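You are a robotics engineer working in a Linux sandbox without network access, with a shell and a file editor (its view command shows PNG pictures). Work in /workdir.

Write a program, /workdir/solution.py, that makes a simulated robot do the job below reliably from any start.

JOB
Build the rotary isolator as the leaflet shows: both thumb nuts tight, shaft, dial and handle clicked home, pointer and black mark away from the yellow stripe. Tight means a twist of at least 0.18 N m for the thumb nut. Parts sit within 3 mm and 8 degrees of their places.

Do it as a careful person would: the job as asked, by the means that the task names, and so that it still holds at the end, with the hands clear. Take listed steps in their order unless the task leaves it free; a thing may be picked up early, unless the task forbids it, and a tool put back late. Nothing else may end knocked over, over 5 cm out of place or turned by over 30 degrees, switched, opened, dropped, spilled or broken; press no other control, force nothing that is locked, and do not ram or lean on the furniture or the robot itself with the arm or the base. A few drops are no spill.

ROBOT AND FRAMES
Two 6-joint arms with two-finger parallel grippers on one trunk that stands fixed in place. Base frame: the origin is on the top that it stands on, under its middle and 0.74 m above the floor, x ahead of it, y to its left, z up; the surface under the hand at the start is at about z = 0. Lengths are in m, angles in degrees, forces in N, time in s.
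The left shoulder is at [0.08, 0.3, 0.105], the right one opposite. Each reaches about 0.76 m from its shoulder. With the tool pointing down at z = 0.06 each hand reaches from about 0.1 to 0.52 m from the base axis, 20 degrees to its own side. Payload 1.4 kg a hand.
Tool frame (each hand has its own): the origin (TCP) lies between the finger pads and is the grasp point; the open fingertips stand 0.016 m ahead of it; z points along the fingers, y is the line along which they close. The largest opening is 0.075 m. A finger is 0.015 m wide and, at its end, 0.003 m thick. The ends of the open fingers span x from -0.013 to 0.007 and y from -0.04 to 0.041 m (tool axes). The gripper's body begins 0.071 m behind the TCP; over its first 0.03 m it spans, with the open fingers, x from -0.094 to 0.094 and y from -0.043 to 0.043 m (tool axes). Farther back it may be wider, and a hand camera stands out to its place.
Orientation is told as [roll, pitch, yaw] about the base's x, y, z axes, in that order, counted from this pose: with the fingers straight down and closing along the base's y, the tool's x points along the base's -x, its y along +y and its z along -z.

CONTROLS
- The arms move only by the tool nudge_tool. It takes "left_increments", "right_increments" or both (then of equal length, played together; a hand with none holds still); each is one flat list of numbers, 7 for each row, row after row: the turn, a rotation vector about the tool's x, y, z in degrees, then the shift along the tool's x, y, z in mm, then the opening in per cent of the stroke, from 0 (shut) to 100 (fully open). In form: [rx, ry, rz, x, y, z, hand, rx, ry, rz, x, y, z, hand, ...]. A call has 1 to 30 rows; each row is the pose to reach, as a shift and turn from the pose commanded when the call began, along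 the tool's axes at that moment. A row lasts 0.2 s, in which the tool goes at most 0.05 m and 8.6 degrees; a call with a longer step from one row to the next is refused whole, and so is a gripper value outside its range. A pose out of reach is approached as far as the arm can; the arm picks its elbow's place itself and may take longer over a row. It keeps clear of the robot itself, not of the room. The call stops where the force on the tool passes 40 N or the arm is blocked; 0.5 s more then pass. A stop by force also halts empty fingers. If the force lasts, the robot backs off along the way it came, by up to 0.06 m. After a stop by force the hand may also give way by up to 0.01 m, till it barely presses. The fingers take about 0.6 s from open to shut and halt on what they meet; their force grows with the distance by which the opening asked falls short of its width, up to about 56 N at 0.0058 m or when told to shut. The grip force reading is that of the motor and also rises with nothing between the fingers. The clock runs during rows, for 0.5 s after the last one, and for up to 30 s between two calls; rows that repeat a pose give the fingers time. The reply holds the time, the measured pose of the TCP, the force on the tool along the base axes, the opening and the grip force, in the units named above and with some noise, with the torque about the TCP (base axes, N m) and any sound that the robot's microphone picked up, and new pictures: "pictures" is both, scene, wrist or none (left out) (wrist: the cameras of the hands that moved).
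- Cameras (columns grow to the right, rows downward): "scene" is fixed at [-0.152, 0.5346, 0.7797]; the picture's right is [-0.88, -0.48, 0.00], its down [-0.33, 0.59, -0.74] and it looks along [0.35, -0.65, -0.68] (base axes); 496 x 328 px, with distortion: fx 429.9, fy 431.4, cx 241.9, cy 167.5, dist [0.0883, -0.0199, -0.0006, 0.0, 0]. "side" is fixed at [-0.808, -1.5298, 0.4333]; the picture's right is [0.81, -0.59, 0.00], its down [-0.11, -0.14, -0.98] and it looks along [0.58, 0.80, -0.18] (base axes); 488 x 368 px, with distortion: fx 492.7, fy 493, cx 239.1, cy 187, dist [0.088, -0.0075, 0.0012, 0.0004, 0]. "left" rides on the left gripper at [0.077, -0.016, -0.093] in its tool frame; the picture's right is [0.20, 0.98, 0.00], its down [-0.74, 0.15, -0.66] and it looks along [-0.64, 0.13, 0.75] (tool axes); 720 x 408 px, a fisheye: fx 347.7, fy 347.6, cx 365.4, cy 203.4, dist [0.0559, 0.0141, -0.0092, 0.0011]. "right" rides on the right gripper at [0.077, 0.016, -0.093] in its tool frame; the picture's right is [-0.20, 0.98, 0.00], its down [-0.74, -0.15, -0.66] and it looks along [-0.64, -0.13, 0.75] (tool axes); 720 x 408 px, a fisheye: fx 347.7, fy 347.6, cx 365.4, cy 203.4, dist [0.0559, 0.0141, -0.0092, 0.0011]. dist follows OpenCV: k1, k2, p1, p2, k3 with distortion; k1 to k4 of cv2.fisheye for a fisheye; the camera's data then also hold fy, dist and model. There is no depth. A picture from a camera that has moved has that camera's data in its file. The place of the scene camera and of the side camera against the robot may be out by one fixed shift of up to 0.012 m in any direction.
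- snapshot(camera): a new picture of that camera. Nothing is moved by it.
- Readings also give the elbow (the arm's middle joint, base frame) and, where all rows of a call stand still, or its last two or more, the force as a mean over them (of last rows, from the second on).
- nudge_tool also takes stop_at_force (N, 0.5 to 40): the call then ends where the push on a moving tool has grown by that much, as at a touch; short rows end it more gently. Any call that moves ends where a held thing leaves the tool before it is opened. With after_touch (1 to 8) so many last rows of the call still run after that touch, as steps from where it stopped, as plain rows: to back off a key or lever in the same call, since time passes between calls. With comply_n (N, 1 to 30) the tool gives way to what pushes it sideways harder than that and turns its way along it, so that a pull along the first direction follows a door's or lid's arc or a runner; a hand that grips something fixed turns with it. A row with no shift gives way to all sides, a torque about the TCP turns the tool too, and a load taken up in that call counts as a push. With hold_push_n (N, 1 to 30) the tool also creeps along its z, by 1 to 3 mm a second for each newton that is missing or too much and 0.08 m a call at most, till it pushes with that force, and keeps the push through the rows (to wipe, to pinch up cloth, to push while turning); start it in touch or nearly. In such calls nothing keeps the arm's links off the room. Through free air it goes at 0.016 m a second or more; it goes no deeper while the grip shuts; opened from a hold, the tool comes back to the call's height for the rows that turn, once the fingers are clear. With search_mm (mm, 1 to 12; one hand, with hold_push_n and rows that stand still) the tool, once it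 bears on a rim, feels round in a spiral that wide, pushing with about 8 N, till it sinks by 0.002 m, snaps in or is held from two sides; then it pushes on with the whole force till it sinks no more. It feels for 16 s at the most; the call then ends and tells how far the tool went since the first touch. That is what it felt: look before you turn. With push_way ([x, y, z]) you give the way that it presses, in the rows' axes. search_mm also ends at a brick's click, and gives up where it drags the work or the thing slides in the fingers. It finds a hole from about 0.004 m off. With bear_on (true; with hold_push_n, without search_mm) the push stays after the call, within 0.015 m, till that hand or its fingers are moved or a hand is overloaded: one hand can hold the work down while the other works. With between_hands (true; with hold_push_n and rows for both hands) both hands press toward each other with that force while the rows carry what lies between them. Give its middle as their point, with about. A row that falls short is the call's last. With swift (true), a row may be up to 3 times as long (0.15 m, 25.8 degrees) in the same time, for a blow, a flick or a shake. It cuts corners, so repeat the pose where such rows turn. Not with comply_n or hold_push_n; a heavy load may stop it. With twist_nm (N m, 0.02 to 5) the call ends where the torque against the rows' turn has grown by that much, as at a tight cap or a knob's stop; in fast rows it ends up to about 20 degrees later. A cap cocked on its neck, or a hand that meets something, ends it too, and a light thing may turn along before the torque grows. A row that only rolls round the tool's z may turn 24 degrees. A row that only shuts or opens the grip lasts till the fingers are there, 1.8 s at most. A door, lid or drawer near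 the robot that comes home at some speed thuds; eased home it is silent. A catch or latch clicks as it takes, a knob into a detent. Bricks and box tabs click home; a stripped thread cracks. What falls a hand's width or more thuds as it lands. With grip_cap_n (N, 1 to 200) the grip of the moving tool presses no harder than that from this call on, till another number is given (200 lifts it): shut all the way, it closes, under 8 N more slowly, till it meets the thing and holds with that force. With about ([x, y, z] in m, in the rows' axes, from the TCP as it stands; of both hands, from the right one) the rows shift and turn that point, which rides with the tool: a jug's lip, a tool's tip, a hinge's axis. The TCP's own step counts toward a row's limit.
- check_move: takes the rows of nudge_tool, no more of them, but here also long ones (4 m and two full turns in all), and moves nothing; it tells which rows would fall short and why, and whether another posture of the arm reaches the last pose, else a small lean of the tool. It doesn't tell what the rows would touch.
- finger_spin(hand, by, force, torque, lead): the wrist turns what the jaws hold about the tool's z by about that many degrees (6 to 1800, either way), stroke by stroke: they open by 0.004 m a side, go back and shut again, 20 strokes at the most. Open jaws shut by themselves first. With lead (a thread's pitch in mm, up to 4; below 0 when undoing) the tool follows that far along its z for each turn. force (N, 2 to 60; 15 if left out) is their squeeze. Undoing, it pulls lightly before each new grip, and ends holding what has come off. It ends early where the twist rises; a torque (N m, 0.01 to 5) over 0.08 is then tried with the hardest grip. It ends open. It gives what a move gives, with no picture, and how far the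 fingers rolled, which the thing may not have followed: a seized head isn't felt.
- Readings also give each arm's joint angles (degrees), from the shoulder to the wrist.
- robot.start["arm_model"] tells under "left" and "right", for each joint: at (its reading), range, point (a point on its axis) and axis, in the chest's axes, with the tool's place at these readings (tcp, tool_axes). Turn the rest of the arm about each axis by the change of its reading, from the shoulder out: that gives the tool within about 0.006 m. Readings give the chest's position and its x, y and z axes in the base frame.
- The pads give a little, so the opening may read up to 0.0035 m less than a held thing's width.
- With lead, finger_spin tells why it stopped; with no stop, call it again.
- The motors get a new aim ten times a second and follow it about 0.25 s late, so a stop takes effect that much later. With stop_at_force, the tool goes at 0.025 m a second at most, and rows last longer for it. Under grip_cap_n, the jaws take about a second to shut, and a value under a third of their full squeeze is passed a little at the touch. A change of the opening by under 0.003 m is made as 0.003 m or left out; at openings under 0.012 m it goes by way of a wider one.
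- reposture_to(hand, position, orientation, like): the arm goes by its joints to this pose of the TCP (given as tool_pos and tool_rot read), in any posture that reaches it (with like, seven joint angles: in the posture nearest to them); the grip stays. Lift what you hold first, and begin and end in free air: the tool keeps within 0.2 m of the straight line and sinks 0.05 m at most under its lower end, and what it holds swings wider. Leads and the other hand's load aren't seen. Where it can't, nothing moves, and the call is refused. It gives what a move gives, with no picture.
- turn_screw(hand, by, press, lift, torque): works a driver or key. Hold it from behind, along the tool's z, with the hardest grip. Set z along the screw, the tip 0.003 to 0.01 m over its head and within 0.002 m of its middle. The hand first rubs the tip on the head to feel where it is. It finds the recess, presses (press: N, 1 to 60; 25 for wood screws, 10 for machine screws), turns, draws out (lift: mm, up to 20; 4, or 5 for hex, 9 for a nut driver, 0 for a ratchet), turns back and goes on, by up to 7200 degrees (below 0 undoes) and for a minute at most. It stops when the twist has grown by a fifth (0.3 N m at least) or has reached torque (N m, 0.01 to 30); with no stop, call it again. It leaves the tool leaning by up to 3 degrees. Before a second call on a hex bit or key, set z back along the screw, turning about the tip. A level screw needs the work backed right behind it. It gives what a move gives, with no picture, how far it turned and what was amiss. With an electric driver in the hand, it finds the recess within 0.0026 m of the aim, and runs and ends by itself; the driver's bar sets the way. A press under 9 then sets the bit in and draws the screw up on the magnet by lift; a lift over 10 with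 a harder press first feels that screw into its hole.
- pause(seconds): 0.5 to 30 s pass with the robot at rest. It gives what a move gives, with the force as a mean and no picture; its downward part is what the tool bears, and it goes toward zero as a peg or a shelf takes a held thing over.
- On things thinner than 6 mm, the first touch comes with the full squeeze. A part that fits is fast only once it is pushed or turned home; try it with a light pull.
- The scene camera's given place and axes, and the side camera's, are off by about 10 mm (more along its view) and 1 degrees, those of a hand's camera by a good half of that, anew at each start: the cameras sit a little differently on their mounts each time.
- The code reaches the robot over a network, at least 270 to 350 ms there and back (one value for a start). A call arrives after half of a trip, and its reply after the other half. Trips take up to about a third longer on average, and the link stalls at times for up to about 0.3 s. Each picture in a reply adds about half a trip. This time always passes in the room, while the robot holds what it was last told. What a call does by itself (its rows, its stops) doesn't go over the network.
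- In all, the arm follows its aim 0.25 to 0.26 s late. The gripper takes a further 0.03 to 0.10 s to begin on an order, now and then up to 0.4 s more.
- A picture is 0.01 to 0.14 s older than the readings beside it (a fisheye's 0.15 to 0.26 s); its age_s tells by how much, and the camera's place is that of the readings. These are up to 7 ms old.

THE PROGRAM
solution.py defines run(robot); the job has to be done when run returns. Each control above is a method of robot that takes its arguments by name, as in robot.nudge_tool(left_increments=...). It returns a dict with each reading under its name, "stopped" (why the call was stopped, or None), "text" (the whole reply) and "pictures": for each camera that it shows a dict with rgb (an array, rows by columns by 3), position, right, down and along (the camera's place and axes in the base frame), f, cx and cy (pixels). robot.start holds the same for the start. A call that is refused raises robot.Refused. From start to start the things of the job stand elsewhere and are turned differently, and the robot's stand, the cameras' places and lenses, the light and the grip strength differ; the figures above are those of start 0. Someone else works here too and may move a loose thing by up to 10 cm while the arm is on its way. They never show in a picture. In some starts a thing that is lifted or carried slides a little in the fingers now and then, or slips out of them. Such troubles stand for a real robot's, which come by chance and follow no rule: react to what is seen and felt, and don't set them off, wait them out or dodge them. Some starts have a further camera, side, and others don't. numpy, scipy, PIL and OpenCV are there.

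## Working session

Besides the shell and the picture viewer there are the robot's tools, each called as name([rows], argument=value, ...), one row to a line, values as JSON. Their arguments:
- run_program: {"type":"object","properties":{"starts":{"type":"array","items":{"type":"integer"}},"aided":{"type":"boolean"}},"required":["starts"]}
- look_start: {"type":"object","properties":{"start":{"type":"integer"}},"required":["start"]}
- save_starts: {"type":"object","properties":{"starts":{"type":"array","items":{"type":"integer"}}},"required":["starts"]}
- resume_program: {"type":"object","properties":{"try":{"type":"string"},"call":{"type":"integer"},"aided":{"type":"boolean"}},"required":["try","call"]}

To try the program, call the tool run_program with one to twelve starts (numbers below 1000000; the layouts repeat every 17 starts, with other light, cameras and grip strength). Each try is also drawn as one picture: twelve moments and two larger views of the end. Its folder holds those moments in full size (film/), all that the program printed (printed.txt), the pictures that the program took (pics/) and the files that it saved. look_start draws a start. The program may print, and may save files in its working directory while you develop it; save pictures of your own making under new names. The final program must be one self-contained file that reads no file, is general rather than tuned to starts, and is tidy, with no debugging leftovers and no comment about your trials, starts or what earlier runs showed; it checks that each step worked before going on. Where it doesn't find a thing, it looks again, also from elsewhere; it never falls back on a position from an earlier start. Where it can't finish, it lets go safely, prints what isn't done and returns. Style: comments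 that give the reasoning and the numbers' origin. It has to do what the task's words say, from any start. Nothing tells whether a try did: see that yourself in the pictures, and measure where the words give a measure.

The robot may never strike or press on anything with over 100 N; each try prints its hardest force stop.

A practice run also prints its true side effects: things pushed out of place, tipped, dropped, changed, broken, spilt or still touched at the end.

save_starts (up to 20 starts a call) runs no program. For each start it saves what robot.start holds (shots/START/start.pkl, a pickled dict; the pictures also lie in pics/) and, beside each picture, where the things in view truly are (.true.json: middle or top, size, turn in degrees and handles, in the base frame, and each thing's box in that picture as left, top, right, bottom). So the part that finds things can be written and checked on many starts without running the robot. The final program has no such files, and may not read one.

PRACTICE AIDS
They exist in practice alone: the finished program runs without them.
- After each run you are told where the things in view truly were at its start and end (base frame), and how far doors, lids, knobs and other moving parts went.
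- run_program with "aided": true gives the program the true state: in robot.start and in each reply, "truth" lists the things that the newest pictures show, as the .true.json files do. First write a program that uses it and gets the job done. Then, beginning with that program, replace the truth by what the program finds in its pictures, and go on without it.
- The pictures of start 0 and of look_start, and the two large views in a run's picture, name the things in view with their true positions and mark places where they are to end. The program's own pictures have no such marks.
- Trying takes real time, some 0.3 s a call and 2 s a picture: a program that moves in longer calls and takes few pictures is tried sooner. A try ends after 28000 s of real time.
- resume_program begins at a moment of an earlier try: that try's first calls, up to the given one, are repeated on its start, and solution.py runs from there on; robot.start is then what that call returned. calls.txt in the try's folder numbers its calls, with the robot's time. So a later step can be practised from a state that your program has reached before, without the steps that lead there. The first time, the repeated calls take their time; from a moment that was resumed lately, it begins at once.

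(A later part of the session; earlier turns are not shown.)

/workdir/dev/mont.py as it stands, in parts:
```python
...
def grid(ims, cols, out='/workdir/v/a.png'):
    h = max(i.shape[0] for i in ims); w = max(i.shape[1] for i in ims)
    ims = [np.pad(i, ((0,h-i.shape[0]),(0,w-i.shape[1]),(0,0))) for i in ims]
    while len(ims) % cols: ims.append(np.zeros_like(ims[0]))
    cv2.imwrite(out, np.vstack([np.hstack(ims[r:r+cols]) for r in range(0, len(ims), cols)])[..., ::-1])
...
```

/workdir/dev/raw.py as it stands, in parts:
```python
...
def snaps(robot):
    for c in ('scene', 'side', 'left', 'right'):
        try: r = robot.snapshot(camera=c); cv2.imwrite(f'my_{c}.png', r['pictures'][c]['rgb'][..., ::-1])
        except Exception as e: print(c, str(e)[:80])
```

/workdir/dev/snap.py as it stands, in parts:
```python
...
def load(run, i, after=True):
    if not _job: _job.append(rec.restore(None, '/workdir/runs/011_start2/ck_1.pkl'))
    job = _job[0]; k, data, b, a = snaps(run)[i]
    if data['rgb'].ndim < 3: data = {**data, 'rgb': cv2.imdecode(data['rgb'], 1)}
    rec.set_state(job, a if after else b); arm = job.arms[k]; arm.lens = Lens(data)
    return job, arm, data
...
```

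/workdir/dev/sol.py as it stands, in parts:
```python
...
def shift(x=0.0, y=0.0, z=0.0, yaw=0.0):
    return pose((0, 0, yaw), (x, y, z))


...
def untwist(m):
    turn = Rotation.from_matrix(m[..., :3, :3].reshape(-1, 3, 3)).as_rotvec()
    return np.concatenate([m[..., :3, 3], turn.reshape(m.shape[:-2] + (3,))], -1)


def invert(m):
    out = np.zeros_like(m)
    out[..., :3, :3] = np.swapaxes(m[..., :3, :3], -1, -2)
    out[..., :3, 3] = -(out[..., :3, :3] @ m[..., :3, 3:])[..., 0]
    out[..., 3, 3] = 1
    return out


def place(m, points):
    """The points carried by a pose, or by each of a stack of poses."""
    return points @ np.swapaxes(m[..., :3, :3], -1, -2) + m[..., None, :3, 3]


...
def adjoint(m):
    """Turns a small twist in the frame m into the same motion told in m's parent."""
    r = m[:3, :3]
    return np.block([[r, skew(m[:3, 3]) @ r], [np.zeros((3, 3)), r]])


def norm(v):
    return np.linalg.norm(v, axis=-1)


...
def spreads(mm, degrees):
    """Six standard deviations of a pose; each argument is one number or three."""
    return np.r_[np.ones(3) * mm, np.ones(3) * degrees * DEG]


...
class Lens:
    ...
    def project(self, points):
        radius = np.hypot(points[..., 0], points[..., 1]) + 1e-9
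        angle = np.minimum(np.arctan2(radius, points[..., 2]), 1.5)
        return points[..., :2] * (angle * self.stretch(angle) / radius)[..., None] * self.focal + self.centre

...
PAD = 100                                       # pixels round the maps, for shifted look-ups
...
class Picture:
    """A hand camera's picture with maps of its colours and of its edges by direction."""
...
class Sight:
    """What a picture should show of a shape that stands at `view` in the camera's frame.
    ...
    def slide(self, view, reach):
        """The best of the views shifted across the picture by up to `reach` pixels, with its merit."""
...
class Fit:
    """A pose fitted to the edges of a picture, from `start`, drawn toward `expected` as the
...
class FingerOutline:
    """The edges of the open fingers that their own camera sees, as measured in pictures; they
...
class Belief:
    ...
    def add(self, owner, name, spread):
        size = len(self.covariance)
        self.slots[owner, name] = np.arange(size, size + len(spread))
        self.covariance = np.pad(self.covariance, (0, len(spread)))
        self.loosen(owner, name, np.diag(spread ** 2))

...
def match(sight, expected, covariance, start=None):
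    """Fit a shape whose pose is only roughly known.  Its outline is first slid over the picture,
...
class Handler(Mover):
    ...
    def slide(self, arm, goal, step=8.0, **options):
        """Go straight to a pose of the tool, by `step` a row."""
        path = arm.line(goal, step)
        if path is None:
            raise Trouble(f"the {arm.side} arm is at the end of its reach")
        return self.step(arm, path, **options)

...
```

```bash
cd /workdir/runs; grep -E "^(PIC|STEP|TROUBLE|DROPPED|move|fetch|shut|held|slides|  (new )?shaft)" 047_start103/dev.txt | sed -n '/TROUBLE/,$p' | grep -v "^PIC" | head -40 | cut -c1-170; echo; grep -E "^(PIC|STEP|TROUBLE|DROPPED|move|fetch|shut|held|slides|press|  (new )?shaft)" 047_start100/dev.txt | sed -n '/STEP  *get/,$p' | head -120 | cut -c1-130 | awk '/^PIC/{p=$2;next}{print p, $0}'
```

```text
TROUBLE  the right arm was stopped: stopped in row 12 (right hand): the held thing left the tool; the commanded pose is now the measured one
STEP  get 1
  new shaft      r m=0.77 e=0.71 b=0.90 k=0.72 n=226 r=253 1.19 [ 193. -238.    0.]
fetch  shaft ((0.0, 90, 0, 0, 0, 0), np.float64(1.2))
  shaft          r m=0.73 e=0.64 b=0.89 k=0.71 n=228 r=248 10.66 1.0
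  shaft          r m=0.76 e=0.65 b=0.95 k=0.76 n=229 r=231 10.66 1.0
shut  7.0 50.2
slides  [0.84 0.79 0.82 0.81 0.69 0.68]
  shaft          r m=0.78 e=0.70 b=0.92 k=0.74 n=108 r=170 0.93 0.47
held  [ -0.61  -0.03  48.39 128.28 126.18   0.05]
slides  [0.34 0.43 0.58 0.61 0.76 0.82]
  shaft          r m=0.80 e=0.74 b=0.94 k=0.75 n=131 r=211 26.25 0.57
DROPPED [ 163. -481.]
STEP  shaft 0
  new shaft      r m=0.46 e=0.75 b=0.18 k=0.15 n=207 r=275 0.0 [ 187. -478.    0.]
  new shaft      r m=0.76 e=0.74 b=0.85 k=0.68 n=146 r=242 1.13 [ 175. -451.    0.]
  new shaft      r m=0.44 e=0.19 b=0.75 k=0.60 n=205 r=324 0.0 [ 220. -571.    0.]
  new shaft      r m=0.44 e=0.20 b=0.74 k=0.60 n=202 r=319 0.0 [ 205. -553.    0.]
  new shaft      r m=0.45 e=0.25 b=0.70 k=0.56 n=201 r=316 0.0 [ 253. -601.    0.]
move  shaft right (25, 180, 0, 0, 0, 0) 2.93 [ 178. -514.] 55.44
  shaft          r m=0.37 e=0.46 b=0.30 k=0.24 n=186 r=152 5.21 0.93
  shaft          r m=0.33 e=0.50 b=0.18 k=0.14 n=179 r=153 1.04 0.84
TROUBLE  the shaft is no longer where it was seen
STEP  shaft 1
  new shaft      r m=0.50 e=0.24 b=0.83 k=0.66 n=32 r=372 0.0 [ 184. -538.    0.]
  new shaft      r m=0.46 e=0.09 b=0.92 k=0.73 n=58 r=403 0.0 [ 301. -652.    0.]
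  new shaft      r m=0.56 e=0.24 b=0.95 k=0.76 n=131 r=408 0.0 [ 253. -607.    0.]
  new shaft      r m=0.61 e=0.74 b=0.51 k=0.41 n=195 r=348 1.03 [ 184. -484.    0.]
move  shaft right (-12, 0, 0, 0, 0, 0) 2.54 [ 208. -514.] 88.95
  shaft          r m=0.61 e=0.68 b=0.58 k=0.47 n=160 r=186 1.79 0.75
  shaft          r m=0.38 e=0.59 b=0.19 k=0.15 n=192 r=172 1.79 0.84
  shaft          r m=0.39 e=0.60 b=0.19 k=0.15 n=194 r=172 0.58 0.85
TROUBLE  the shaft is no longer where it was seen
STEP  shaft 2
  new shaft      r m=0.41 e=0.14 b=0.74 k=0.59 n=137 r=372 0.0 [ 265. -622.    0.]
  new shaft      r m=0.50 e=0.25 b=0.82 k=0.66 n=69 r=439 0.0 [ 346. -703.    0.]
  new shaft      r m=0.81 e=0.80 b=0.90 k=0.72 n=182 r=336 1.24 [ 190. -481.    0.]
  new shaft      r m=0.81 e=0.79 b=0.90 k=0.72 n=182 r=336 1.23 [ 166. -427.    0.]
  new shaft      r m=0.41 e=0.18 b=0.70 k=0.56 n=222 r=347 0.0 [  76. -433.    0.]
move  shaft right (8, 0, 0, 0, 0, 0) 4.21 [ 238. -514.] 90.19

 STEP  get 0
 fetch  shaft ((0.0, 90, 10, 0, 0, 0), np.float64(1.5))
15   shaft          r m=0.71 e=0.61 b=0.89 k=0.71 n=229 r=217 11.07 1.0
16   shaft          r m=0.70 e=0.63 b=0.83 k=0.67 n=229 r=205 3.96 1.0
16 shut  7.2 54.9
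17 slides  [0.84 0.79 0.8  0.79 0.55 0.63]
17   shaft          r m=0.78 e=0.68 b=0.96 k=0.77 n=126 r=143 101.32 0.55
17 held  [   8.09   -0.     48.49 -121.92 -121.92   10.94]
17 TROUBLE  the shaft can't be made out in the fingers
17 STEP  get 1
18 slides  [0.83 0.81 0.81 0.81 0.76 0.64]
18   shaft          r m=0.77 e=0.66 b=0.95 k=0.76 n=127 r=144 79.69 0.55
18 DROPPED [ 403. -412.]
18 STEP  shaft 0
19   new shaft      r m=0.73 e=0.73 b=0.80 k=0.64 n=229 r=342 1.16 [ 400. -406.    0.]
19   new shaft      r m=0.24 e=0.28 b=0.21 k=0.17 n=115 r=309 0.0 [ 196. -223.    0.]
19   new shaft      r m=0.44 e=0.36 b=0.57 k=0.46 n=218 r=499 0.0 [ 235. -586.    0.]
19 fetch  shaft ((0.0, 90, 10, 0, 0, 0), np.float64(1.3))
20   shaft          r m=0.79 e=0.69 b=0.98 k=0.78 n=229 r=225 9.2 1.0
21   shaft          r m=0.76 e=0.62 b=0.98 k=0.78 n=229 r=210 12.35 1.0
21 shut  7.2 54.8
22 slides  [0.81 0.8  0.8  0.8  0.61 0.58]
22   shaft          r m=0.76 e=0.62 b=0.97 k=0.78 n=143 r=144 81.27 0.62
22 held  [   6.09   -0.     49.11 -122.1  -122.1    10.61]
22 TROUBLE  the shaft can't be made out in the fingers
22 STEP  shaft 1
23 slides  [0.85 0.87 0.84 0.79 0.62 0.54]
23   shaft          r m=0.84 e=0.80 b=0.96 k=0.77 n=105 r=143 47.8 0.49
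23 held  [   6.09   -0.     49.11 -122.1  -122.1    10.61]
23 TROUBLE  the shaft can't be made out in the fingers
23 STEP  shaft 2
24 slides  [0.87 0.82 0.82 0.8  0.61 0.56]
24   shaft          r m=0.81 e=0.74 b=0.96 k=0.76 n=120 r=143 51.61 0.52
24 held  [   6.09   -0.     49.11 -122.1  -122.1    10.61]
24 TROUBLE  the shaft can't be made out in the fingers
24 STEP  shaft 3
24 move  shaft right (0, 0, 0, 0, 0, 0) 2.09 [ 337. -187.] 176.07
25 slides  [0.82 0.77 0.76 0.76 0.62 0.53]
25   shaft          r m=0.76 e=0.66 b=0.94 k=0.75 n=124 r=148 34.0 0.54
25 held  [   1.26    2.54   52.55 -120.14 -122.29   10.42]
25 held  [   1.26    2.54   52.55 -120.14 -122.29   10.42]
25 held  [   1.26    2.54   52.55 -120.14 -122.29   10.42]
26   shaft          r m=0.78 e=0.79 b=0.84 k=0.67 n=217 r=250 11.05 1.0
26 fetch  shaft ((0.0, 0, 10, 0, 0, 0), np.float64(1.5))
27   shaft          r m=0.77 e=0.66 b=0.97 k=0.77 n=229 r=226 21.09 1.0
28   shaft          r m=0.75 e=0.63 b=0.95 k=0.76 n=229 r=207 2.09 1.0
28 shut  7.2 54.9
29 slides  [0.83 0.8  0.79 0.68 0.7  0.67]
29   shaft          r m=0.77 e=0.69 b=0.93 k=0.74 n=125 r=143 88.88 0.55
29 held  [   6.76   -0.     48.66 -179.33    0.     15.64]
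29 TROUBLE  the shaft can't be made out in the fingers
29 STEP  shaft 4
30 slides  [0.81 0.84 0.84 0.83 0.66 0.65]
30   shaft          r m=0.82 e=0.76 b=0.96 k=0.77 n=129 r=150 30.12 0.56
30 held  [   1.61    2.23   55.38 -178.21   -0.68   16.28]
31   shaft          r m=0.76 e=0.65 b=0.96 k=0.77 n=103 r=147 35.96 0.45
31 held  [   2.42    2.87   53.45 -178.39   -1.08   17.06]
31 held  [   2.42    2.87   53.45 -178.39   -1.08   17.06]
31 held  [   2.42    2.87   53.45 -178.39   -1.08   17.06]
31 held  [   2.42    2.87   53.45 -178.39   -1.08   17.06]
31 press  4 [ 0.11  0.3  -0.1 ] [-2.  -2.4  8.3] 
31 press  7 [-0.08  0.2  -0.61] [ 0.6  0.6 17.3] 
31 press  9 [-0.49 -0.29 -0.89] [ 0.2  0.  19.7] 
31 press  11 [-0.48 -0.29 -1.59] [-0.6  0.4 23.7] 
31 press  13 [-1.46 -1.36 -3.53] [-1.4 -1.  24.9] 
31 press  15 [-1.82 -1.25 -5.14] [-1.6 -1.  26. ] 
31 TROUBLE  the shaft does not click home
31 STEP  shaft 5
32   shaft          r m=0.77 e=0.65 b=0.97 k=0.78 n=131 r=145 11.75 0.57
32 held  [   2.96    3.03   52.6  -178.51   -1.15   17.47]
33   shaft          r m=0.76 e=0.65 b=0.94 k=0.75 n=90 r=146 8.9 0.39
33 held  [   3.19    3.16   52.32 -178.57   -1.09   18.07]
33 held  [   3.19    3.16   52.32 -178.57   -1.09   18.07]
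33 held  [   3.19    3.16   52.32 -178.57   -1.09   18.07]
33 press  4 [ 0.1  -0.21 -0.4 ] [ 0.6  0.9 11.3] 
33 press  7 [ 0.02 -0.41 -1.18] [ 0.4  0.9 16.3] 
33 press  9 [-0.6  -0.2  -1.47] [-0.6  0.3 19.6] 
33 press  11 [-0.28 -0.61 -1.97] [-2.2 -0.5 23.7] 
33 press  13 [-1.2  -1.8  -2.75] [-0.2 -0.3 25.7] 
33 press  15 [-1.68 -2.09 -4.97] [-0.1 -0.3 26.2] 
33 TROUBLE  the shaft does not click home
33 STEP  shaft 6
34   shaft          r m=0.77 e=0.65 b=0.97 k=0.78 n=130 r=144 14.72 0.57
34 held  [   3.48    3.23   51.9  -178.62   -1.16   18.16]
35   shaft          r m=0.75 e=0.63 b=0.95 k=0.76 n=89 r=145 9.18 0.39
35 held  [   3.62    3.3    51.75 -178.65   -1.08   18.57]
35 held  [   3.62    3.3    51.75 -178.65   -1.08   18.57]
35 held  [   3.62    3.3    51.75 -178.65   -1.08   18.57]
35 held  [   3.62    3.3    51.75 -178.65   -1.08   18.57]
35 held  [   3.62    3.3    51.75 -178.65   -1.08   18.57]
35 held  [   3.62    3.3    51.75 -178.65   -1.08   18.57]
35 press  4 [-0.68  0.49 -2.18] [-0.2  0.3  0.7] 
35 press  7 [-1.06  0.98 -4.  ] [1.  0.5 5. ] 
35 press  9 [-0.54  0.36 -4.79] [-0.9 -0.1  9.4] 
35 press  11 [-0.85  0.26 -5.07] [ 0.1  0.8 14.7] 
35 press  13 [-0.64 -0.06 -5.95] [-0.1  0.5 16.1] heard: snap
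36   shaft          r m=0.80 e=0.71 b=0.97 k=0.78 n=108 r=155 1.0 0.47
```

```bash
cd /workdir/dev; grep -h fingers ../runs/047_start10[0-5]/dev.txt | grep -v TROUB | cut -c1-90; cat snap.py | head -50; sed -n '/class Fit/,$p' src/d_picture.py
```

```text
  fingers        r m=0.62 e=0.57 b=0.71 k=0.57 n=216 r=105
  fingers        l m=0.70 e=0.82 b=0.62 k=0.50 n=216 r=119
  fingers        r m=0.43 e=0.51 b=0.39 k=0.31 n=216 r=105
  fingers        l m=0.69 e=0.85 b=0.58 k=0.46 n=216 r=119
  fingers        r m=0.76 e=0.78 b=0.81 k=0.65 n=216 r=128
  fingers        l m=0.73 e=0.85 b=0.65 k=0.52 n=216 r=117
  fingers        r m=0.81 e=0.76 b=0.93 k=0.74 n=216 r=128
  fingers        l m=0.68 e=0.84 b=0.57 k=0.46 n=216 r=117
  fingers        r m=0.71 e=0.57 b=0.92 k=0.73 n=216 r=109
  fingers        l m=0.77 e=0.81 b=0.78 k=0.62 n=216 r=130
  fingers        r m=0.62 e=0.47 b=0.83 k=0.66 n=216 r=109
  fingers        r m=0.46 e=0.49 b=0.48 k=0.39 n=216 r=109
  fingers        r m=0.55 e=0.56 b=0.59 k=0.47 n=216 r=109
  fingers        l m=0.61 e=0.84 b=0.42 k=0.33 n=216 r=130
  fingers        r m=0.84 e=0.89 b=0.86 k=0.69 n=216 r=129
  fingers        l m=0.54 e=0.61 b=0.52 k=0.42 n=216 r=128
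  fingers        r m=0.79 e=0.81 b=0.85 k=0.68 n=216 r=129
  fingers        l m=0.69 e=0.83 b=0.60 k=0.48 n=216 r=128
  fingers        r m=0.72 e=0.81 b=0.68 k=0.54 n=216 r=115
  fingers        l m=0.71 e=0.83 b=0.65 k=0.52 n=216 r=127
  fingers        r m=0.81 e=0.89 b=0.80 k=0.64 n=216 r=115
  fingers        l m=0.78 e=0.82 b=0.81 k=0.65 n=216 r=127
  fingers        r m=0.65 e=0.82 b=0.52 k=0.42 n=216 r=123
  fingers        l m=0.79 e=0.87 b=0.76 k=0.61 n=216 r=126
  fingers        r m=0.77 e=0.78 b=0.84 k=0.67 n=216 r=123
  fingers        l m=0.57 e=0.88 b=0.28 k=0.22 n=216 r=126
"""snap.py RUN i,j,.. [crop x0,y0,x1,y1 (upright)] [scale] [n = no overlay]: pictures with the filter's outlines"""
import sys, pickle, glob, rec, mont, sol
from sol import *
_c = {}
def snaps(run):
    if run not in _c:
        _c.clear(); out = []; f = open(f'/workdir/runs/{run}/snaps.pkl', 'rb')
        while True:
            try: out.append(pickle.load(f))
            except EOFError: break
        _c[run] = out[0] if isinstance(out[0], list) else out
    return _c[run]
_job = []
def load(run, i, after=True):
    if not _job: _job.append(rec.restore(None, '/workdir/runs/011_start2/ck_1.pkl'))
    job = _job[0]; k, data, b, a = snaps(run)[i]
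    if data['rgb'].ndim < 3: data = {**data, 'rgb': cv2.imdecode(data['rgb'], 1)}
    rec.set_state(job, a if after else b); arm = job.arms[k]; arm.lens = Lens(data)
    return job, arm, data
def overlay(job, arm, data, crop, s, draw=True):
    x0, y0, x1, y1 = crop; im = cv2.resize(data['rgb'][::-1, ::-1][y0:y1, x0:x1], None, fx=s, fy=s, interpolation=cv2.INTER_CUBIC)
    class P: lens = arm.lens
    for t in job.found() if draw else []:
        view = job.expect(arm, t)[0]
        if view[2, 3] < 0: continue
        sight = Sight(P, t.shape, view, job.cover(arm, t), most=5000)
        if len(sight.edges):
            for u, v in ((arm.lens.size - 1 - sight.outline(view)[1] - [x0, y0] + .5) * s - .5):
                cv2.circle(im, (int(u * 8), int(v * 8)), 7, (255, 0, 255) if t.parent is arm else (0, 255, 255) if t.parent else (255, 255, 0), -1, cv2.LINE_AA, 3)
    return im
if __name__ == '__main__':
    a = sys.argv; crop = tuple(map(int, a[3].split(','))) if len(a) > 3 else (0, 0, 720, 408); s = float(a[4]) if len(a) > 4 else 1
    ims = [overlay(*load(a[1], int(i)), crop, s, len(a) < 6) for i in a[2].split(',')]
    mont.grid(ims, max(1, min(len(ims), 1500 // ims[0].shape[1]))); print(len(snaps(a[1])))
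class Fit:
    """A pose fitted to the edges of a picture, from `start`, drawn toward `expected` as the
    covariance says.  `offset` and `noise` are what the edges alone tell, against `expected`."""

    def __init__(self, sight, start, expected, covariance, reaches=(5, 4, 3, 2, 2)):
        view, stiffness = start, np.linalg.inv(covariance)
        self.merit = self.grade = self.edge_merit = self.body_merit = self.mark_merit = 0.0
        for turn, reach in enumerate(reaches):
            if turn in (0, 3):
                sight = Sight(sight.picture, sight.shape, view, sight.hidden)
            if len(sight.edges) < 15:
                return
            points, pixels, normals = sight.outline(view)
            off, contrast = sight.picture.edges_near(pixels, normals, reach)
            rates, lone = sight.rates(view, points, pixels, normals), self.lone(pixels, normals)
            trust, scale = lone * contrast ** 2 / (contrast ** 2 + 50), max(0.35, reach / 5)
            offset, step = untwist(invert(expected) @ view), np.zeros(6)
            for _ in range(4):
                weight = trust / (1 + ((off - rates @ step) / scale) ** 2) / (2 * scale) ** 2
                information, pull = (rates.T * weight) @ rates, (rates.T * weight) @ off
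                step = np.linalg.solve(information + stiffness, pull - stiffness @ offset)
            view = view @ twist(step)
        loose = np.linalg.inv(information + np.diag(spreads(100, 60) ** -2))
        self.view, self.sight, self.expected = view, sight, expected
        self.offset = offset + step + loose @ (pull - information @ step)
        # Errors along one edge go together, and the shapes are true to about 0.1 mm.
        ray = view[:3, :3].T @ view[:3, 3]
        self.noise = 3 * loose + np.diag(spreads(0.08, 0.15) ** 2)
        self.noise[:3, :3] += np.outer(ray, ray) * 0.003 ** 2
        self.edge_merit = (trust * np.exp(-(off - rates @ step) ** 2)).sum() / max(lone.sum(), 1)
        _, self.body_merit, self.mark_merit = (m[0] for m in sight.merits(view, np.zeros((1, 2), int)))
        self.merit = 0.5 * self.edge_merit + 0.3 * self.body_merit + 0.2 * self.mark_merit
        self.grade = 0.6 * self.edge_merit + 0.4 * self.body_merit     # for parts in shadow, whose marks fade

    @staticmethod
    def lone(pixels, normals):
        """Edge points with no parallel edge so near that the two would blur into one."""
        a, b = cKDTree(pixels).query_pairs(4.0, output_type="ndarray").T
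        apart = np.abs(((pixels[a] - pixels[b]) * normals[a]).sum(1))
        beside = np.abs(((pixels[a] - pixels[b]) * normals[b]).sum(1))
        close = (np.abs((normals[a] * normals[b]).sum(1)) > 0.95) & (np.minimum(apart, beside) > 0.7) & (apart < 2.3)
        out = np.ones(len(pixels), bool)
        out[a[close]] = out[b[close]] = False
        return out


class FingerOutline:
    """The edges of the open fingers that their own camera sees, as measured in pictures; they
    stand in for a Shape, to find where the camera sits on the hand."""

    LINES = (((5.1, 0, 16), (5.6, 3, 17.2)), ((5.6, 3, 17.2), (5.8, 7.8, -11)), ((5.8, 7.8, -11), (6, 21.8, -45)),
             ((5.1, 0, 16), (6.3, 3.15, -50)), ((5.1, 0, 16), (-6.7, 0.3, 16)),
             ((-6.7, 0.3, 16), (-28.7, 1, -9)), ((-28.7, 1, -9), (-52.3, 2.8, -35)))

    def __init__(self, opening):
        lines = [(np.array(line) + [0, opening / 2 - 0.3, 0]) * [1, s, 1] for line in self.LINES for s in (1, -1)]
        rows = [(p, (b - a) / norm(b - a)) for a, b in lines for p in along(a, b, 2.0)]
        self.points, self.ways = map(np.array, zip(*rows))
        self.skin = np.array([(5.7, s * (opening / 2 + 3.5), z) for z in range(-30, 0, 3) for s in (1, -1)])
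        self.skin_colours, self.marked = np.full(len(self.skin), "black"), np.zeros(len(self.skin), bool)

    def edges_seen_from(self, eye):
        return np.arange(len(self.points))

    def skin_seen_from(self, eye):
        return np.arange(len(self.skin))
```

```bash
cd /workdir/dev; export OMP_NUM_THREADS=1; cat > t67.py <<'EOF'
"""mount estimate: after the finger fits and at the end of a run, with its spread"""
import sys, snap
from sol import *
import glob
for run in sys.argv[1:]:
    s = snap.snaps(run); out = []
    for k in (0, 1):
        first = next(x for x in s if x[0] == k); m0 = first[2]['arms'][k][0]['mount']
        f = lambda st: (untwist(invert(m0) @ st['arms'][k][0]['mount']) * [1, 1, 1, 57.3, 57.3, 57.3])
        i0 = [i for i, x in enumerate(s) if x[0] == k]
        g = lambda st: st['arms'][k][0]['mount'][:3, 3] - m0[:3, 3]
        if k == 0: print(run[4:], 'first', g(first[3]).round(1), 'survey', g(s[12][3]).round(1), 'end', g(s[-1][3]).round(1), f(s[-1][3])[3:].round(2))
EOF
python t67.py $(ls ../runs | grep -E '^04[37]')
```

```text
start72 first [ 5.8 -0.7 -7.3] survey [ 5.8 -0.7 -7.4] end [ 6.3 -0.9 -7.8] [0.24 0.67 0.19]
start73 first [ -1.1   0.2 -10.8] survey [ -1.   -0.  -10.9] end [ -0.2   0.2 -11.7] [-0.25  0.5  -0.23]
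start74 first [ 7.3  8.9 -9.5] survey [ 7.4  8.9 -9.6] end [ 7.3  9.3 -8.7] [-0.32  0.18  0.17]
start75 first [-6.  -2.7 10.6] survey [-5.8 -2.4 10.8] end [-4.6 -2.3  9.5] [0.25 0.65 0.23]
start76 first [ 7.4  6.9 -1.5] survey [ 7.5  7.  -1.4] end [ 8.3  7.4 -2.2] [-0.17 -0.   -0.48]
start77 first [-3.3  6.3  3. ] survey [-3.4  6.4  2.8] end [-1.9  7.   1.6] [ 0.01 -0.    0.15]
start78 first [ 6.3  8.  -2.1] survey [ 6.4  8.1 -1.9] end [ 7.   8.1 -2.5] [-0.25  0.65 -0.06]
start79 first [-6.5  0.3 10.2] survey [-6.6  0.4 10.1] end [-6.5  0.7 10.5] [-0.02 -0.19  0.05]
start80 first [-1.1  1.  -1.6] survey [-1.   1.  -1.5] end [ 0.1  1.7 -3.1] [-0.17 -0.05 -0.04]
start81 first [4.4 7.1 4.6] survey [4.3 7.2 4.4] end [4.6 7.4 4.6] [ 0.37  0.12 -0.43]
start83 first [-3.6  1.3  4.1] survey [-3.6  1.4  4. ] end [-3.4  1.5  3.5] [ 0.77  0.44 -0.14]
start86 first [-2.   7.7  1.6] survey [-2.   7.8  1.7] end [-1.9  8.1  1.2] [ 0.18  0.21 -0.42]
start100 first [-11.8   2.9  13.5] survey [-12.    3.   13.5] end [-12.9   3.   14.4] [ 0.07 -0.39 -0.09]
start101 first [ 1.3 -2.6 -6.2] survey [ 1.3 -2.6 -6.1] end [ 1.4 -2.5 -6.4] [-0.22  0.01 -0.66]
start102 first [-9.2 -0.1  9.3] survey [-9.6 -0.3  9.3] end [-10.6  -0.6  10.6] [-0.18  0.26  0.28]
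start103 first [ 3.6 -1.3 -5.3] survey [ 3.6 -1.1 -5.4] end [ 4.  -0.9 -5.9] [-0.08 -0.24 -0.26]
start104 first [ 0.4 -3.5  8.7] survey [ 0.4 -3.7  8.8] end [ 0.5 -3.6  8.7] [-0.13  0.5  -0.  ]
start105 first [-0.   7.7  1.8] survey [0.1 7.7 1.9] end [0.3 7.8 1.8] [-0.27  0.67  0.04]
```

```bash
cd /workdir/dev; export OMP_NUM_THREADS=1; cat > t68.py <<'EOF'
import sys, snap, mont
from sol import *
ims = []
for spec in sys.argv[1:]:
    run, i = spec.split(':'); job, arm, data = snap.load(run, int(i))
    x0, y0, x1, y1 = 100, 0, 620, 260; s = 1.45
    im = cv2.resize(data['rgb'][::-1, ::-1][y0:y1, x0:x1], None, fx=s, fy=s, interpolation=cv2.INTER_CUBIC)
    px = arm.lens.project(place(invert(arm.mount), FingerOutline(arm.opening).points))
    for u, v in ((arm.lens.size - 1 - px - [x0, y0] + .5) * s - .5): cv2.circle(im, (int(u * 8), int(v * 8)), 6, (255, 0, 255), -1, cv2.LINE_AA, 3)
    ims.append(im)
mont.grid(ims, 2)
EOF
python t68.py 047_start100:0 047_start100:17 047_start102:0 047_start101:0
```

```text
(no output)
```

View /workdir/v/a.png

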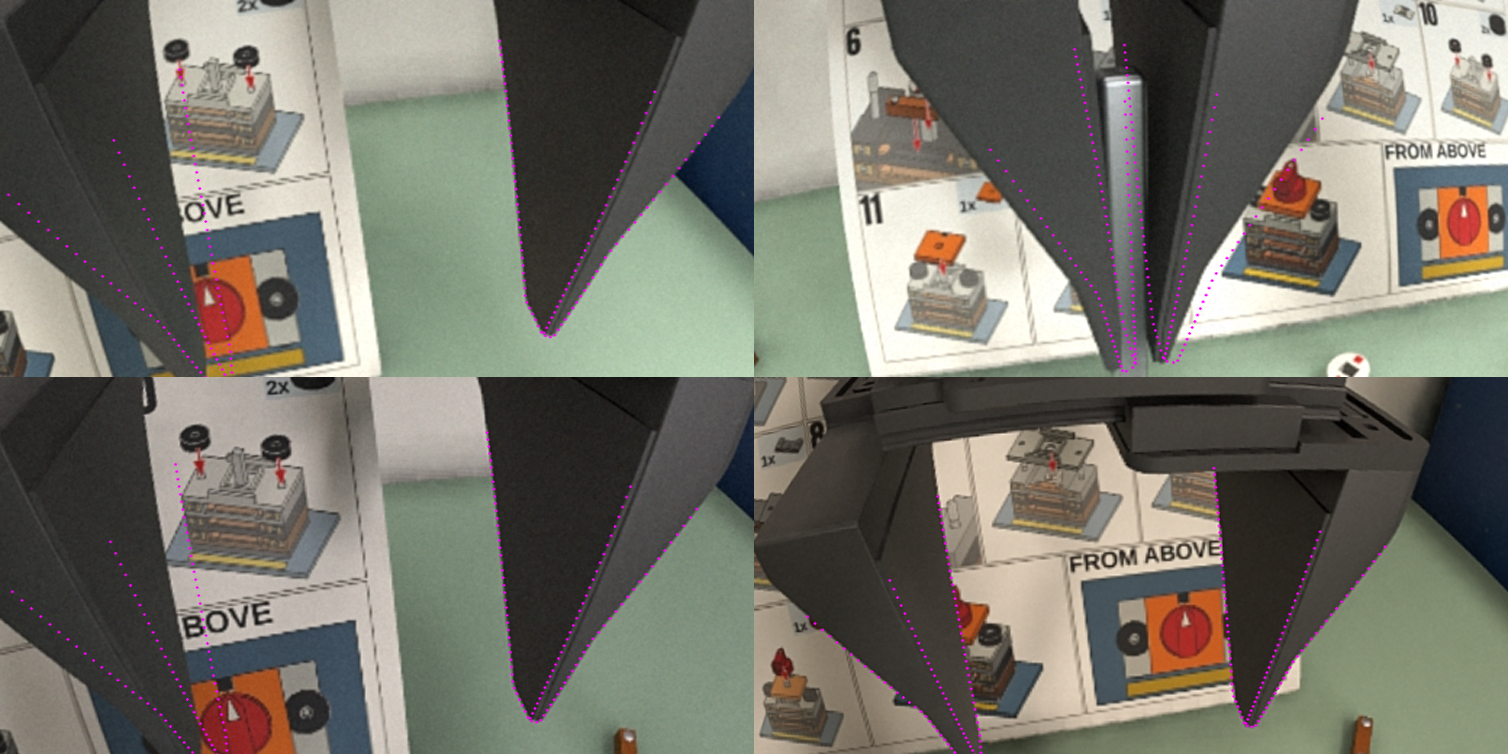

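```bash
cd /workdir/dev; export OMP_NUM_THREADS=1; sed -n '/^class Sight/,/^class Fit/p' src/d_picture.py; ls ../runs/*/snaps.pkl | wc -l; ls ../shots | wc -l
```

```text
class Sight:
    """What a picture should show of a shape that stands at `view` in the camera's frame.
    `hidden` tells which points of that frame other things cover."""

    def __init__(self, picture, shape, view, hidden, most=500):
        self.picture, self.shape, self.view, self.hidden = picture, shape, view, hidden
        eye = invert(view)[:3, 3]
        edges, skin = shape.edges_seen_from(eye), shape.skin_seen_from(eye)
        skin = skin[shape.skin_colours[skin] != "steel"]        # steel mirrors what is round it
        edges = edges[::len(edges) // most + 1]
        skin = skin[shape.marked[skin] | (np.arange(len(skin)) % (2 * len(skin) // most + 1) == 0)]
        points = place(view, np.vstack([shape.points[edges], shape.skin[skin]]))
        clear = picture.lens.shows(picture.lens.project(points))
        clear[clear] = ~hidden(points[clear])
        self.edges, self.skin = edges[clear[:len(edges)]], skin[clear[len(edges):]]
        self.share, self.shows_marks = len(self.edges) / max(len(edges), 1), shape.marked[self.skin].sum() > 3

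    def outline(self, view):
        """Edge points in the camera's frame, their pixels and the edges' normals there."""
        points = place(view, self.shape.points[self.edges])
        pixels = self.picture.lens.project(points)
        way = self.picture.lens.project(points + 0.1 * self.shape.ways[self.edges] @ view[:3, :3].T) - pixels
        return points, pixels, way[:, ::-1] * [1, -1] / (norm(way)[:, None] + 1e-9)

    def merits(self, view, shifts):
        """Agreement of edges, of the body's colour and of the marks, for each shift in pixels."""
        picture, shape, limit = self.picture, self.shape, self.picture.lens.size - 1
        _, pixels, normals = self.outline(view)
        ways = (np.arctan2(normals[:, 1], normals[:, 0]) * EDGE_WAYS / np.pi).round().astype(int) % EDGE_WAYS
        edges = picture.look_up(ways, pixels.clip(0, limit), shifts)
        pixels = picture.lens.project(place(view, shape.skin[self.skin])).clip(0, limit)
        colours, marked = shape.skin_colours[self.skin], shape.marked[self.skin]
        body = picture.look_up(colours[~marked], pixels[~marked], shifts) if (~marked).sum() > 3 else edges + 0.1
        marks = picture.look_up(colours[marked], pixels[marked], shifts) if self.shows_marks else 0.8 * body
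        return edges, body, marks

    def slide(self, view, reach):
        """The best of the views shifted across the picture by up to `reach` pixels, with its merit."""
        best, reach = np.zeros(2, int), min(int(reach), PAD - 5)
        for span, step in ((reach, 3), (2, 1)) if reach > 6 else ((reach, 1),):
            line = np.arange(-(span // step), span // step + 1) * step
            shifts = best + np.stack(np.meshgrid(line, line), -1).reshape(-1, 2)
            edges, body, marks = self.merits(view, shifts)
            merit = 0.5 * edges + 0.35 * body + 0.15 * marks
            best = shifts[merit.argmax()]
        middle = self.outline(view)[1].mean(0)
        a, b = self.picture.lens.rays([middle, middle + best])
        moved = pose(at=(b - a) * norm(place(view, self.shape.points[self.edges]).mean(0))) @ view
        return merit.max(), moved

    def rates(self, view, points, pixels, directions):
        """Motion of the pixels along these directions for each part of a twist of the shape."""
        project = self.picture.lens.project
        pull = np.stack([((project(points + 0.01 * a) - pixels) * directions).sum(1) / 0.01 for a in view[:3, :3].T], 1)
        return np.c_[pull, np.cross(self.shape.points[self.edges], pull)]


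class Fit:
98
17
```

```bash
cd /workdir/dev; export OMP_NUM_THREADS=1; cat > t69.py <<'EOF'
"""finger fit on each run's first pictures: old against a wider search"""
import sys, pickle, glob, snap, rec, time
from sol import *
seen = set()
def fit_mount(arm, picture, cov):
    view, fits = invert(arm.mount), []
    sight = Sight(picture, FingerOutline(arm.opening), view, lambda p: np.zeros(len(p), bool))
    tries = []
    for d in np.arange(-36, 37, 2.0):
        tries.append(sight.slide(shift(z=d) @ view, 75))
    tries.sort(key=lambda t: -t[0])
    return max((Fit(sight, v, view, 2 * cov) for _, v in tries[:3]), key=lambda f: f.merit)
print('PAD', PAD)
for f in sorted(glob.glob('/workdir/runs/*/snaps.pkl'))[::-1]:
    run = f.split('/')[-2]; n = run.split('start')[1]
    if n in seen: continue
    try:
        h = open(f, 'rb'); first = [pickle.load(h), pickle.load(h)]
        if isinstance(first[0], list) or first[0][2]['arms'][0][0]['finger_fits'] or first[1][0] != 1: continue
    except Exception: continue
    seen.add(n); snap._c.clear(); snap._c[run] = first; out = []
    for i in (0, 1):
        job, arm, data = snap.load(run, i, False); picture = Picture(data)
        view = invert(arm.mount); A = adjoint(arm.mount)
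        old = match(Sight(picture, FingerOutline(arm.opening), view, lambda p: np.zeros(len(p), bool)), view, A @ np.diag(spreads((4.5, 4.5, 7), 0.45) ** 2) @ A.T)
        new = fit_mount(arm, picture, A @ np.diag(spreads((5, 5, 12), 0.45) ** 2) @ A.T)
        d = untwist(invert(arm.mount) @ invert(new.view))[:3]
        out.append(f'{old.edge_merit:.2f} {new.edge_merit:.2f} {np.array2string(d, precision=0, suppress_small=True):16s} {norm((invert(new.view) - invert(old.view))[:3, 3]):4.1f}')
    print(f'{n:4s}', ' | '.join(out))
EOF
timeout 550 python t69.py | awk 'NR==1 || $2<0.72 || $3<0.72 || / [1-9][0-9]*\.[0-9]( \||$)/' | head -70
```

```text
PAD 100
102  0.57 0.80 [-2.  1. 23.]    10.5 | 0.81 0.81 [ 0.  4. -7.]     0.0
100  0.57 0.78 [ 2. -1. 26.]     9.5 | 0.82 0.82 [-3. -5.  4.]     0.0
```

```bash
cd /workdir/dev; export OMP_NUM_THREADS=1; timeout 550 python t69.py > /tmp/t69.txt; python - <<'EOF'
import re, numpy as np
v = np.array([[float(x) for x in m.split()] for m in re.findall(r'\[([^\]]*)\]', open('/tmp/t69.txt').read())])
print(len(v), v.mean(0).round(1), v.std(0).round(1), v.min(0), v.max(0))
print(sorted(float(l.split()[2]) for l in open('/tmp/t69.txt') if '|' in l)[:6], sorted(float(l.split('|')[1].split()[1]) for l in open('/tmp/t69.txt') if '|' in l)[:6])
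EOF
python snap.py 047_start103 $(grep -B8 -m1 'no longer' ../runs/047_start103/dev.txt | grep PIC | tail -1 | awk '{print $2}'),$(grep -B14 -m2 'no longer' ../runs/047_start103/dev.txt | grep PIC | tail -1 | awk '{print $2}') 150,150,650,408 1.5
```

```text
124 [ 0.1 -0.1  0.9] [3.4 3.7 7.1] [ -7.  -9. -13.] [ 8. 11. 26.]
[0.73, 0.73, 0.75, 0.75, 0.75, 0.75] [0.6, 0.61, 0.67, 0.68, 0.69, 0.7]
72
```

View /workdir/v/a.png

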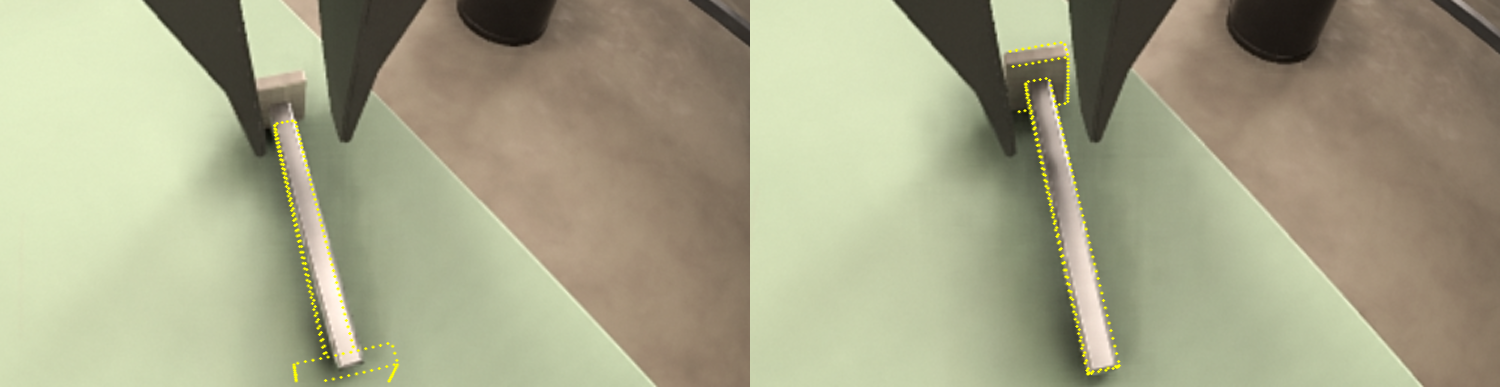

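```bash
cd /workdir/dev; sed -n '/^class Picture/,/^class Sight/p' src/d_picture.py; cat t65.py
```

```text
class Picture:
    """A hand camera's picture with maps of its colours and of its edges by direction."""

    def __init__(self, data):
        self.lens, self.rgb = Lens(data), data["rgb"].astype(np.float32)
        smooth = cv2.GaussianBlur(self.rgb, (0, 0), 0.8)
        logs = np.log(smooth + 12)
        tint, light = logs[..., ::2] - logs[..., 1:2], logs.mean(2)
        # Under any cast the table has some 20 % more green than it has red and blue.
        green = (tint.sum(2) < -0.2) & (np.abs(tint[..., 0] - tint[..., 1]) < 0.45) & (light > 4.3)
        tint -= np.median(tint[green], axis=0) if green.sum() > 500 else -0.2
        self.table = (norm(tint) < 0.11) & (light > 3.9)
        weight = cv2.resize(self.table.astype(np.float32), None, fx=0.125, fy=0.125, interpolation=cv2.INTER_AREA)
        lit = cv2.resize(light * self.table, weight.shape[::-1], interpolation=cv2.INTER_AREA)
        usual = lit.sum() / (weight.sum() + 1e-6)
        nearby = (cv2.GaussianBlur(lit, (0, 0), 4) + 0.02 * usual) / (cv2.GaussianBlur(weight, (0, 0), 4) + 0.02)
        self.colours = np.dstack([tint, light - cv2.resize(nearby, light.shape[::-1])])
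        gx, gy = cv2.Sobel(smooth, -1, 1, 0) / 8, cv2.Sobel(smooth, -1, 0, 1) / 8
        xx, xy, yy = (gx * gx).sum(2), (gx * gy).sum(2), (gy * gy).sum(2)
        self.layers = {}
        ways = np.arange(EDGE_WAYS) * np.pi / EDGE_WAYS
        across = [np.sqrt(np.maximum(c * c * xx + 2 * c * s * xy + s * s * yy, 0))
                  for c, s in zip(np.cos(ways).tolist(), np.sin(ways).tolist())]
        for k in range(EDGE_WAYS):
            sharp = cv2.dilate(np.maximum(across[k] - across[k - EDGE_WAYS // 2], 0), np.ones((2, 2)))
            self.layers[k] = np.pad(sharp / (sharp + 5), PAD, constant_values=0.2)

    def likeness(self, colour):
        """How well each pixel matches a paint, 0 to 1."""
        if colour not in self.layers:
            middle, spread = np.float32(COLOURS[colour])
            off = (((self.colours - middle) / spread) ** 2).sum(2)
            self.layers[colour] = np.pad(~self.table / (1 + (off / 3) ** 2), PAD, constant_values=0.3)
        return self.layers[colour][PAD:-PAD, PAD:-PAD]

    def look_up(self, keys, pixels, shifts):
        """Mean of the named maps at the pixels, for each shift of them all."""
        width = self.rgb.shape[1] + 2 * PAD
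        cells, moves = (pixels.round().astype(int) + PAD) @ [1, width], shifts @ [1, width]
        total = np.zeros(len(shifts))
        for key in np.unique(keys).tolist():
            if key not in self.layers:
                self.likeness(key)
            total += self.layers[key].ravel()[cells[keys == key, None] + moves].sum(0)
        return total / max(len(keys), 1)

    def edges_near(self, pixels, normals, reach):
        """Offset along each normal to the likeliest edge within reach, and its contrast."""
        steps = np.arange(-reach - 1.5, reach + 1.51, 0.5)
        line = pixels[:, None] + steps[:, None] * normals[:, None]
        beside = normals[:, None, ::-1] * [-1, 1]
        profile = sum(sample(self.rgb, line + a * beside, cv2.INTER_CUBIC) for a in (-1.5, -0.5, 0.5, 1.5)) / 4
        slope = norm(profile[:, 3:] + profile[:, 2:-1] - profile[:, 1:-2] - profile[:, :-3]) / 2
        steps = (steps[3:] + steps[:-3]) / 2
        peak = (slope[:, 1:-1] >= slope[:, 2:]) & (slope[:, 1:-1] > slope[:, :-2])
        merit = peak * np.sqrt(slope[:, 1:-1]) * np.exp(-0.5 * (steps[1:-1] / (0.6 * reach)) ** 2)
        best, row = merit.argmax(1) + 1, np.arange(len(pixels))
        a, b, c = slope[row, best - 1], slope[row, best], slope[row, best + 1]
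        found = merit.max(1) > 0
        return found * (steps[best] + 0.25 * (a - c) / np.minimum(a - 2 * b + c, -1e-6)), found * b


class Sight:
import sys, snap, rec, mont, time
from sol import *
rec.OUT[0] = open('/tmp/o.txt', 'w')
run = sys.argv[1]; ims = []
for q in (0, 1): print(place(fallen_shaft(q), SHAPES['shaft'].corners)[:, 2].round(1))
for i in map(int, sys.argv[2].split(',')):
    job, arm, d = snap.load(run, i); job.surveyed = True; job.fits = {}; t0 = time.time()
    pic = Picture(d); shaft = job.things[1]; shaft.pose = shaft.parent = None
    job.search(arm, pic)
    print(i, round(time.time() - t0, 1), None if shaft.pose is None else (shaft.middle.round(), shaft.pose[2, :3].round(2), round(job.credit(job.fits[shaft]), 2)))
    if shaft.pose is not None: ims.append(snap.overlay(job, arm, d, (0, 0, 720, 408), 1))
mont.grid(ims[:4], 2)
```

```bash
cd /workdir/dev; grep -n "^COLOURS" -B3 -A12 src/*.py | cut -c1-170; grep -n "^SHAPES" -B3 -A4 src/b_shapes.py;  sed -n 186,215p src/b_shapes.py
```

```text
src/d_picture.py-31-
src/d_picture.py-32-# A colour is the logarithms of red/green, blue/green and brightness, less those of the table
src/d_picture.py-33-# nearby, which takes out light and colour cast.  Listed are middle and spread of each paint.
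src/d_picture.py:34:COLOURS = {
src/d_picture.py-35-    "white": ((0.20, 0.15, 0.15), (0.14, 0.14, 0.35)), "grey": ((0.17, 0.18, -0.15), (0.14, 0.14, 0.35)),
src/d_picture.py-36-    "black": ((0.17, 0.16, -1.00), (0.16, 0.16, 0.45)), "ink": ((0.30, 0.10, -0.70), (0.25, 0.25, 0.80)),
src/d_picture.py-37-    "brown": ((0.60, -0.10, -0.60), (0.22, 0.22, 0.50)), "red": ((1.15, 0.15, -0.55), (0.50, 0.20, 0.55)),
src/d_picture.py-38-    "orange": ((0.75, -0.75, -0.30), (0.28, 0.45, 0.55)), "copper": ((0.75, -0.60, -0.40), (0.35, 0.45, 0.70)),
src/d_picture.py-39-    "blue": ((-0.10, 0.40, -0.25), (0.18, 0.18, 0.45)), "yellow": ((0.35, -0.80, -0.20), (0.20, 0.40, 0.50)),
src/d_picture.py-40-    "rivet": ((0.25, 0.10, 0.10), (0.20, 0.20, 0.60)), "brass": ((0.40, -0.50, -0.50), (0.30, 0.40, 0.80)),
src/d_picture.py-41-}
src/d_picture.py-42-PAD = 100                                       # pixels round the maps, for shifted look-ups
src/d_picture.py-43-EDGE_WAYS = 8
src/d_picture.py-44-
src/d_picture.py-45-
src/d_picture.py-46-def sample(image, pixels, how=cv2.INTER_LINEAR):
172-                 [(h, 5, None) for h in holes], holes_below=[(h, 0) for h in holes])
173-
174-
175:SHAPES = {
176-    "base": Shape([(rect(140, 90), 0, 6, "blue"), (rect(94, 56), 6, BLOCK_TOP, "black")]
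177-                  + [(oval(5.4, x=s * STUD_X), BLOCK_TOP, STUD_TOP, "steel") for s in (-1, 1)],
178-                  [(rect(26.8, 20.8), BLOCK_TOP, "black"), (rect(95, 10, 0, -37.2), 6, "yellow")], step=3),
179-    "shaft": Shape([(rect(26, 20), 0, 6, "white"), (rect(7.6, 7.6), 6, 93.6, "steel")], step=2),
    # A bridge's rounded edges make it look half a millimetre narrower than it is.
    "bridge": Shape([(rect(36, BRIDGE_SIDE - 0.5), 0, BRIDGE_SIDE, "copper")],
                    [(oval(6, x=s * 13.4, sides=10), BRIDGE_SIDE + 0.9, "rivet") for s in (-1, 1)], step=1.3),
    "end plate": plate_shape(),
    "nut": Shape([(oval(26, sides=12), 3, 13, "black"), (oval(12, sides=12), 0, 3, "brass")],
                 [(oval(6.5), 13, None)], step=1.3),
    "dial": Shape([(rect(56, 56), 15.5, 24, "orange"), (rect(24, 24), 0, 15.5, "orange")],
                  [(oval(12), 24, None), (rect(8, 8, 0, 24), 24, "ink")], step=2),
    "handle": Shape([(oval(38, sides=32), 0, 12, "red"),
                     (np.array([[-6, -19], [6, -19], [6, 11.5], [0, 19.5], [-6, 11.5]]), 12, 29, "red")],
                    [(np.array([[-3.8, 4], [3.8, 4], [0, 18]]), 29, "white")], step=1.5),
}

# The gripper in the tool's frame, from the robot's description and pictures of the hand.  A
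# finger is a wedge that widens to -x and thickens outward; its y counts from its pad.
TIP_Z = 16.0
STROKE = 75.0
FINGER_SECTIONS = [raised(np.array([[back, pad], [front, pad], [front, outer], [back, outer]]), z)
                   for z, back, front, pad, outer in ((TIP_Z + 0.5, -7, 5.5, 0, 3), (-11, -30.5, 6, 0, 8),
                                                      (-35, -53, 6.3, 1, 18), (-50, -74, 6.5, 1.5, 24),
                                                      (-58, -94, 6.5, 1.5, 25), (-71, -94, 6.5, 1.5, 25))]
FINGER = Solids([np.vstack(pair) for pair in zip(FINGER_SECTIONS, FINGER_SECTIONS[1:])])
HAND_BODY = Solids([raised(rect(102, 86, -43), -101, -71),          # rails
                    raised(rect(80, 76, -43), -200, -101),          # motor
                    raised(rect(80, 40, 35), -135, -105),           # the camera's bracket
                    raised(rect(36, 68, 84), -122, -84)])           # the camera, of either hand


def wire(solids, step):
    """Points on the edges of four-sided solids."""
```

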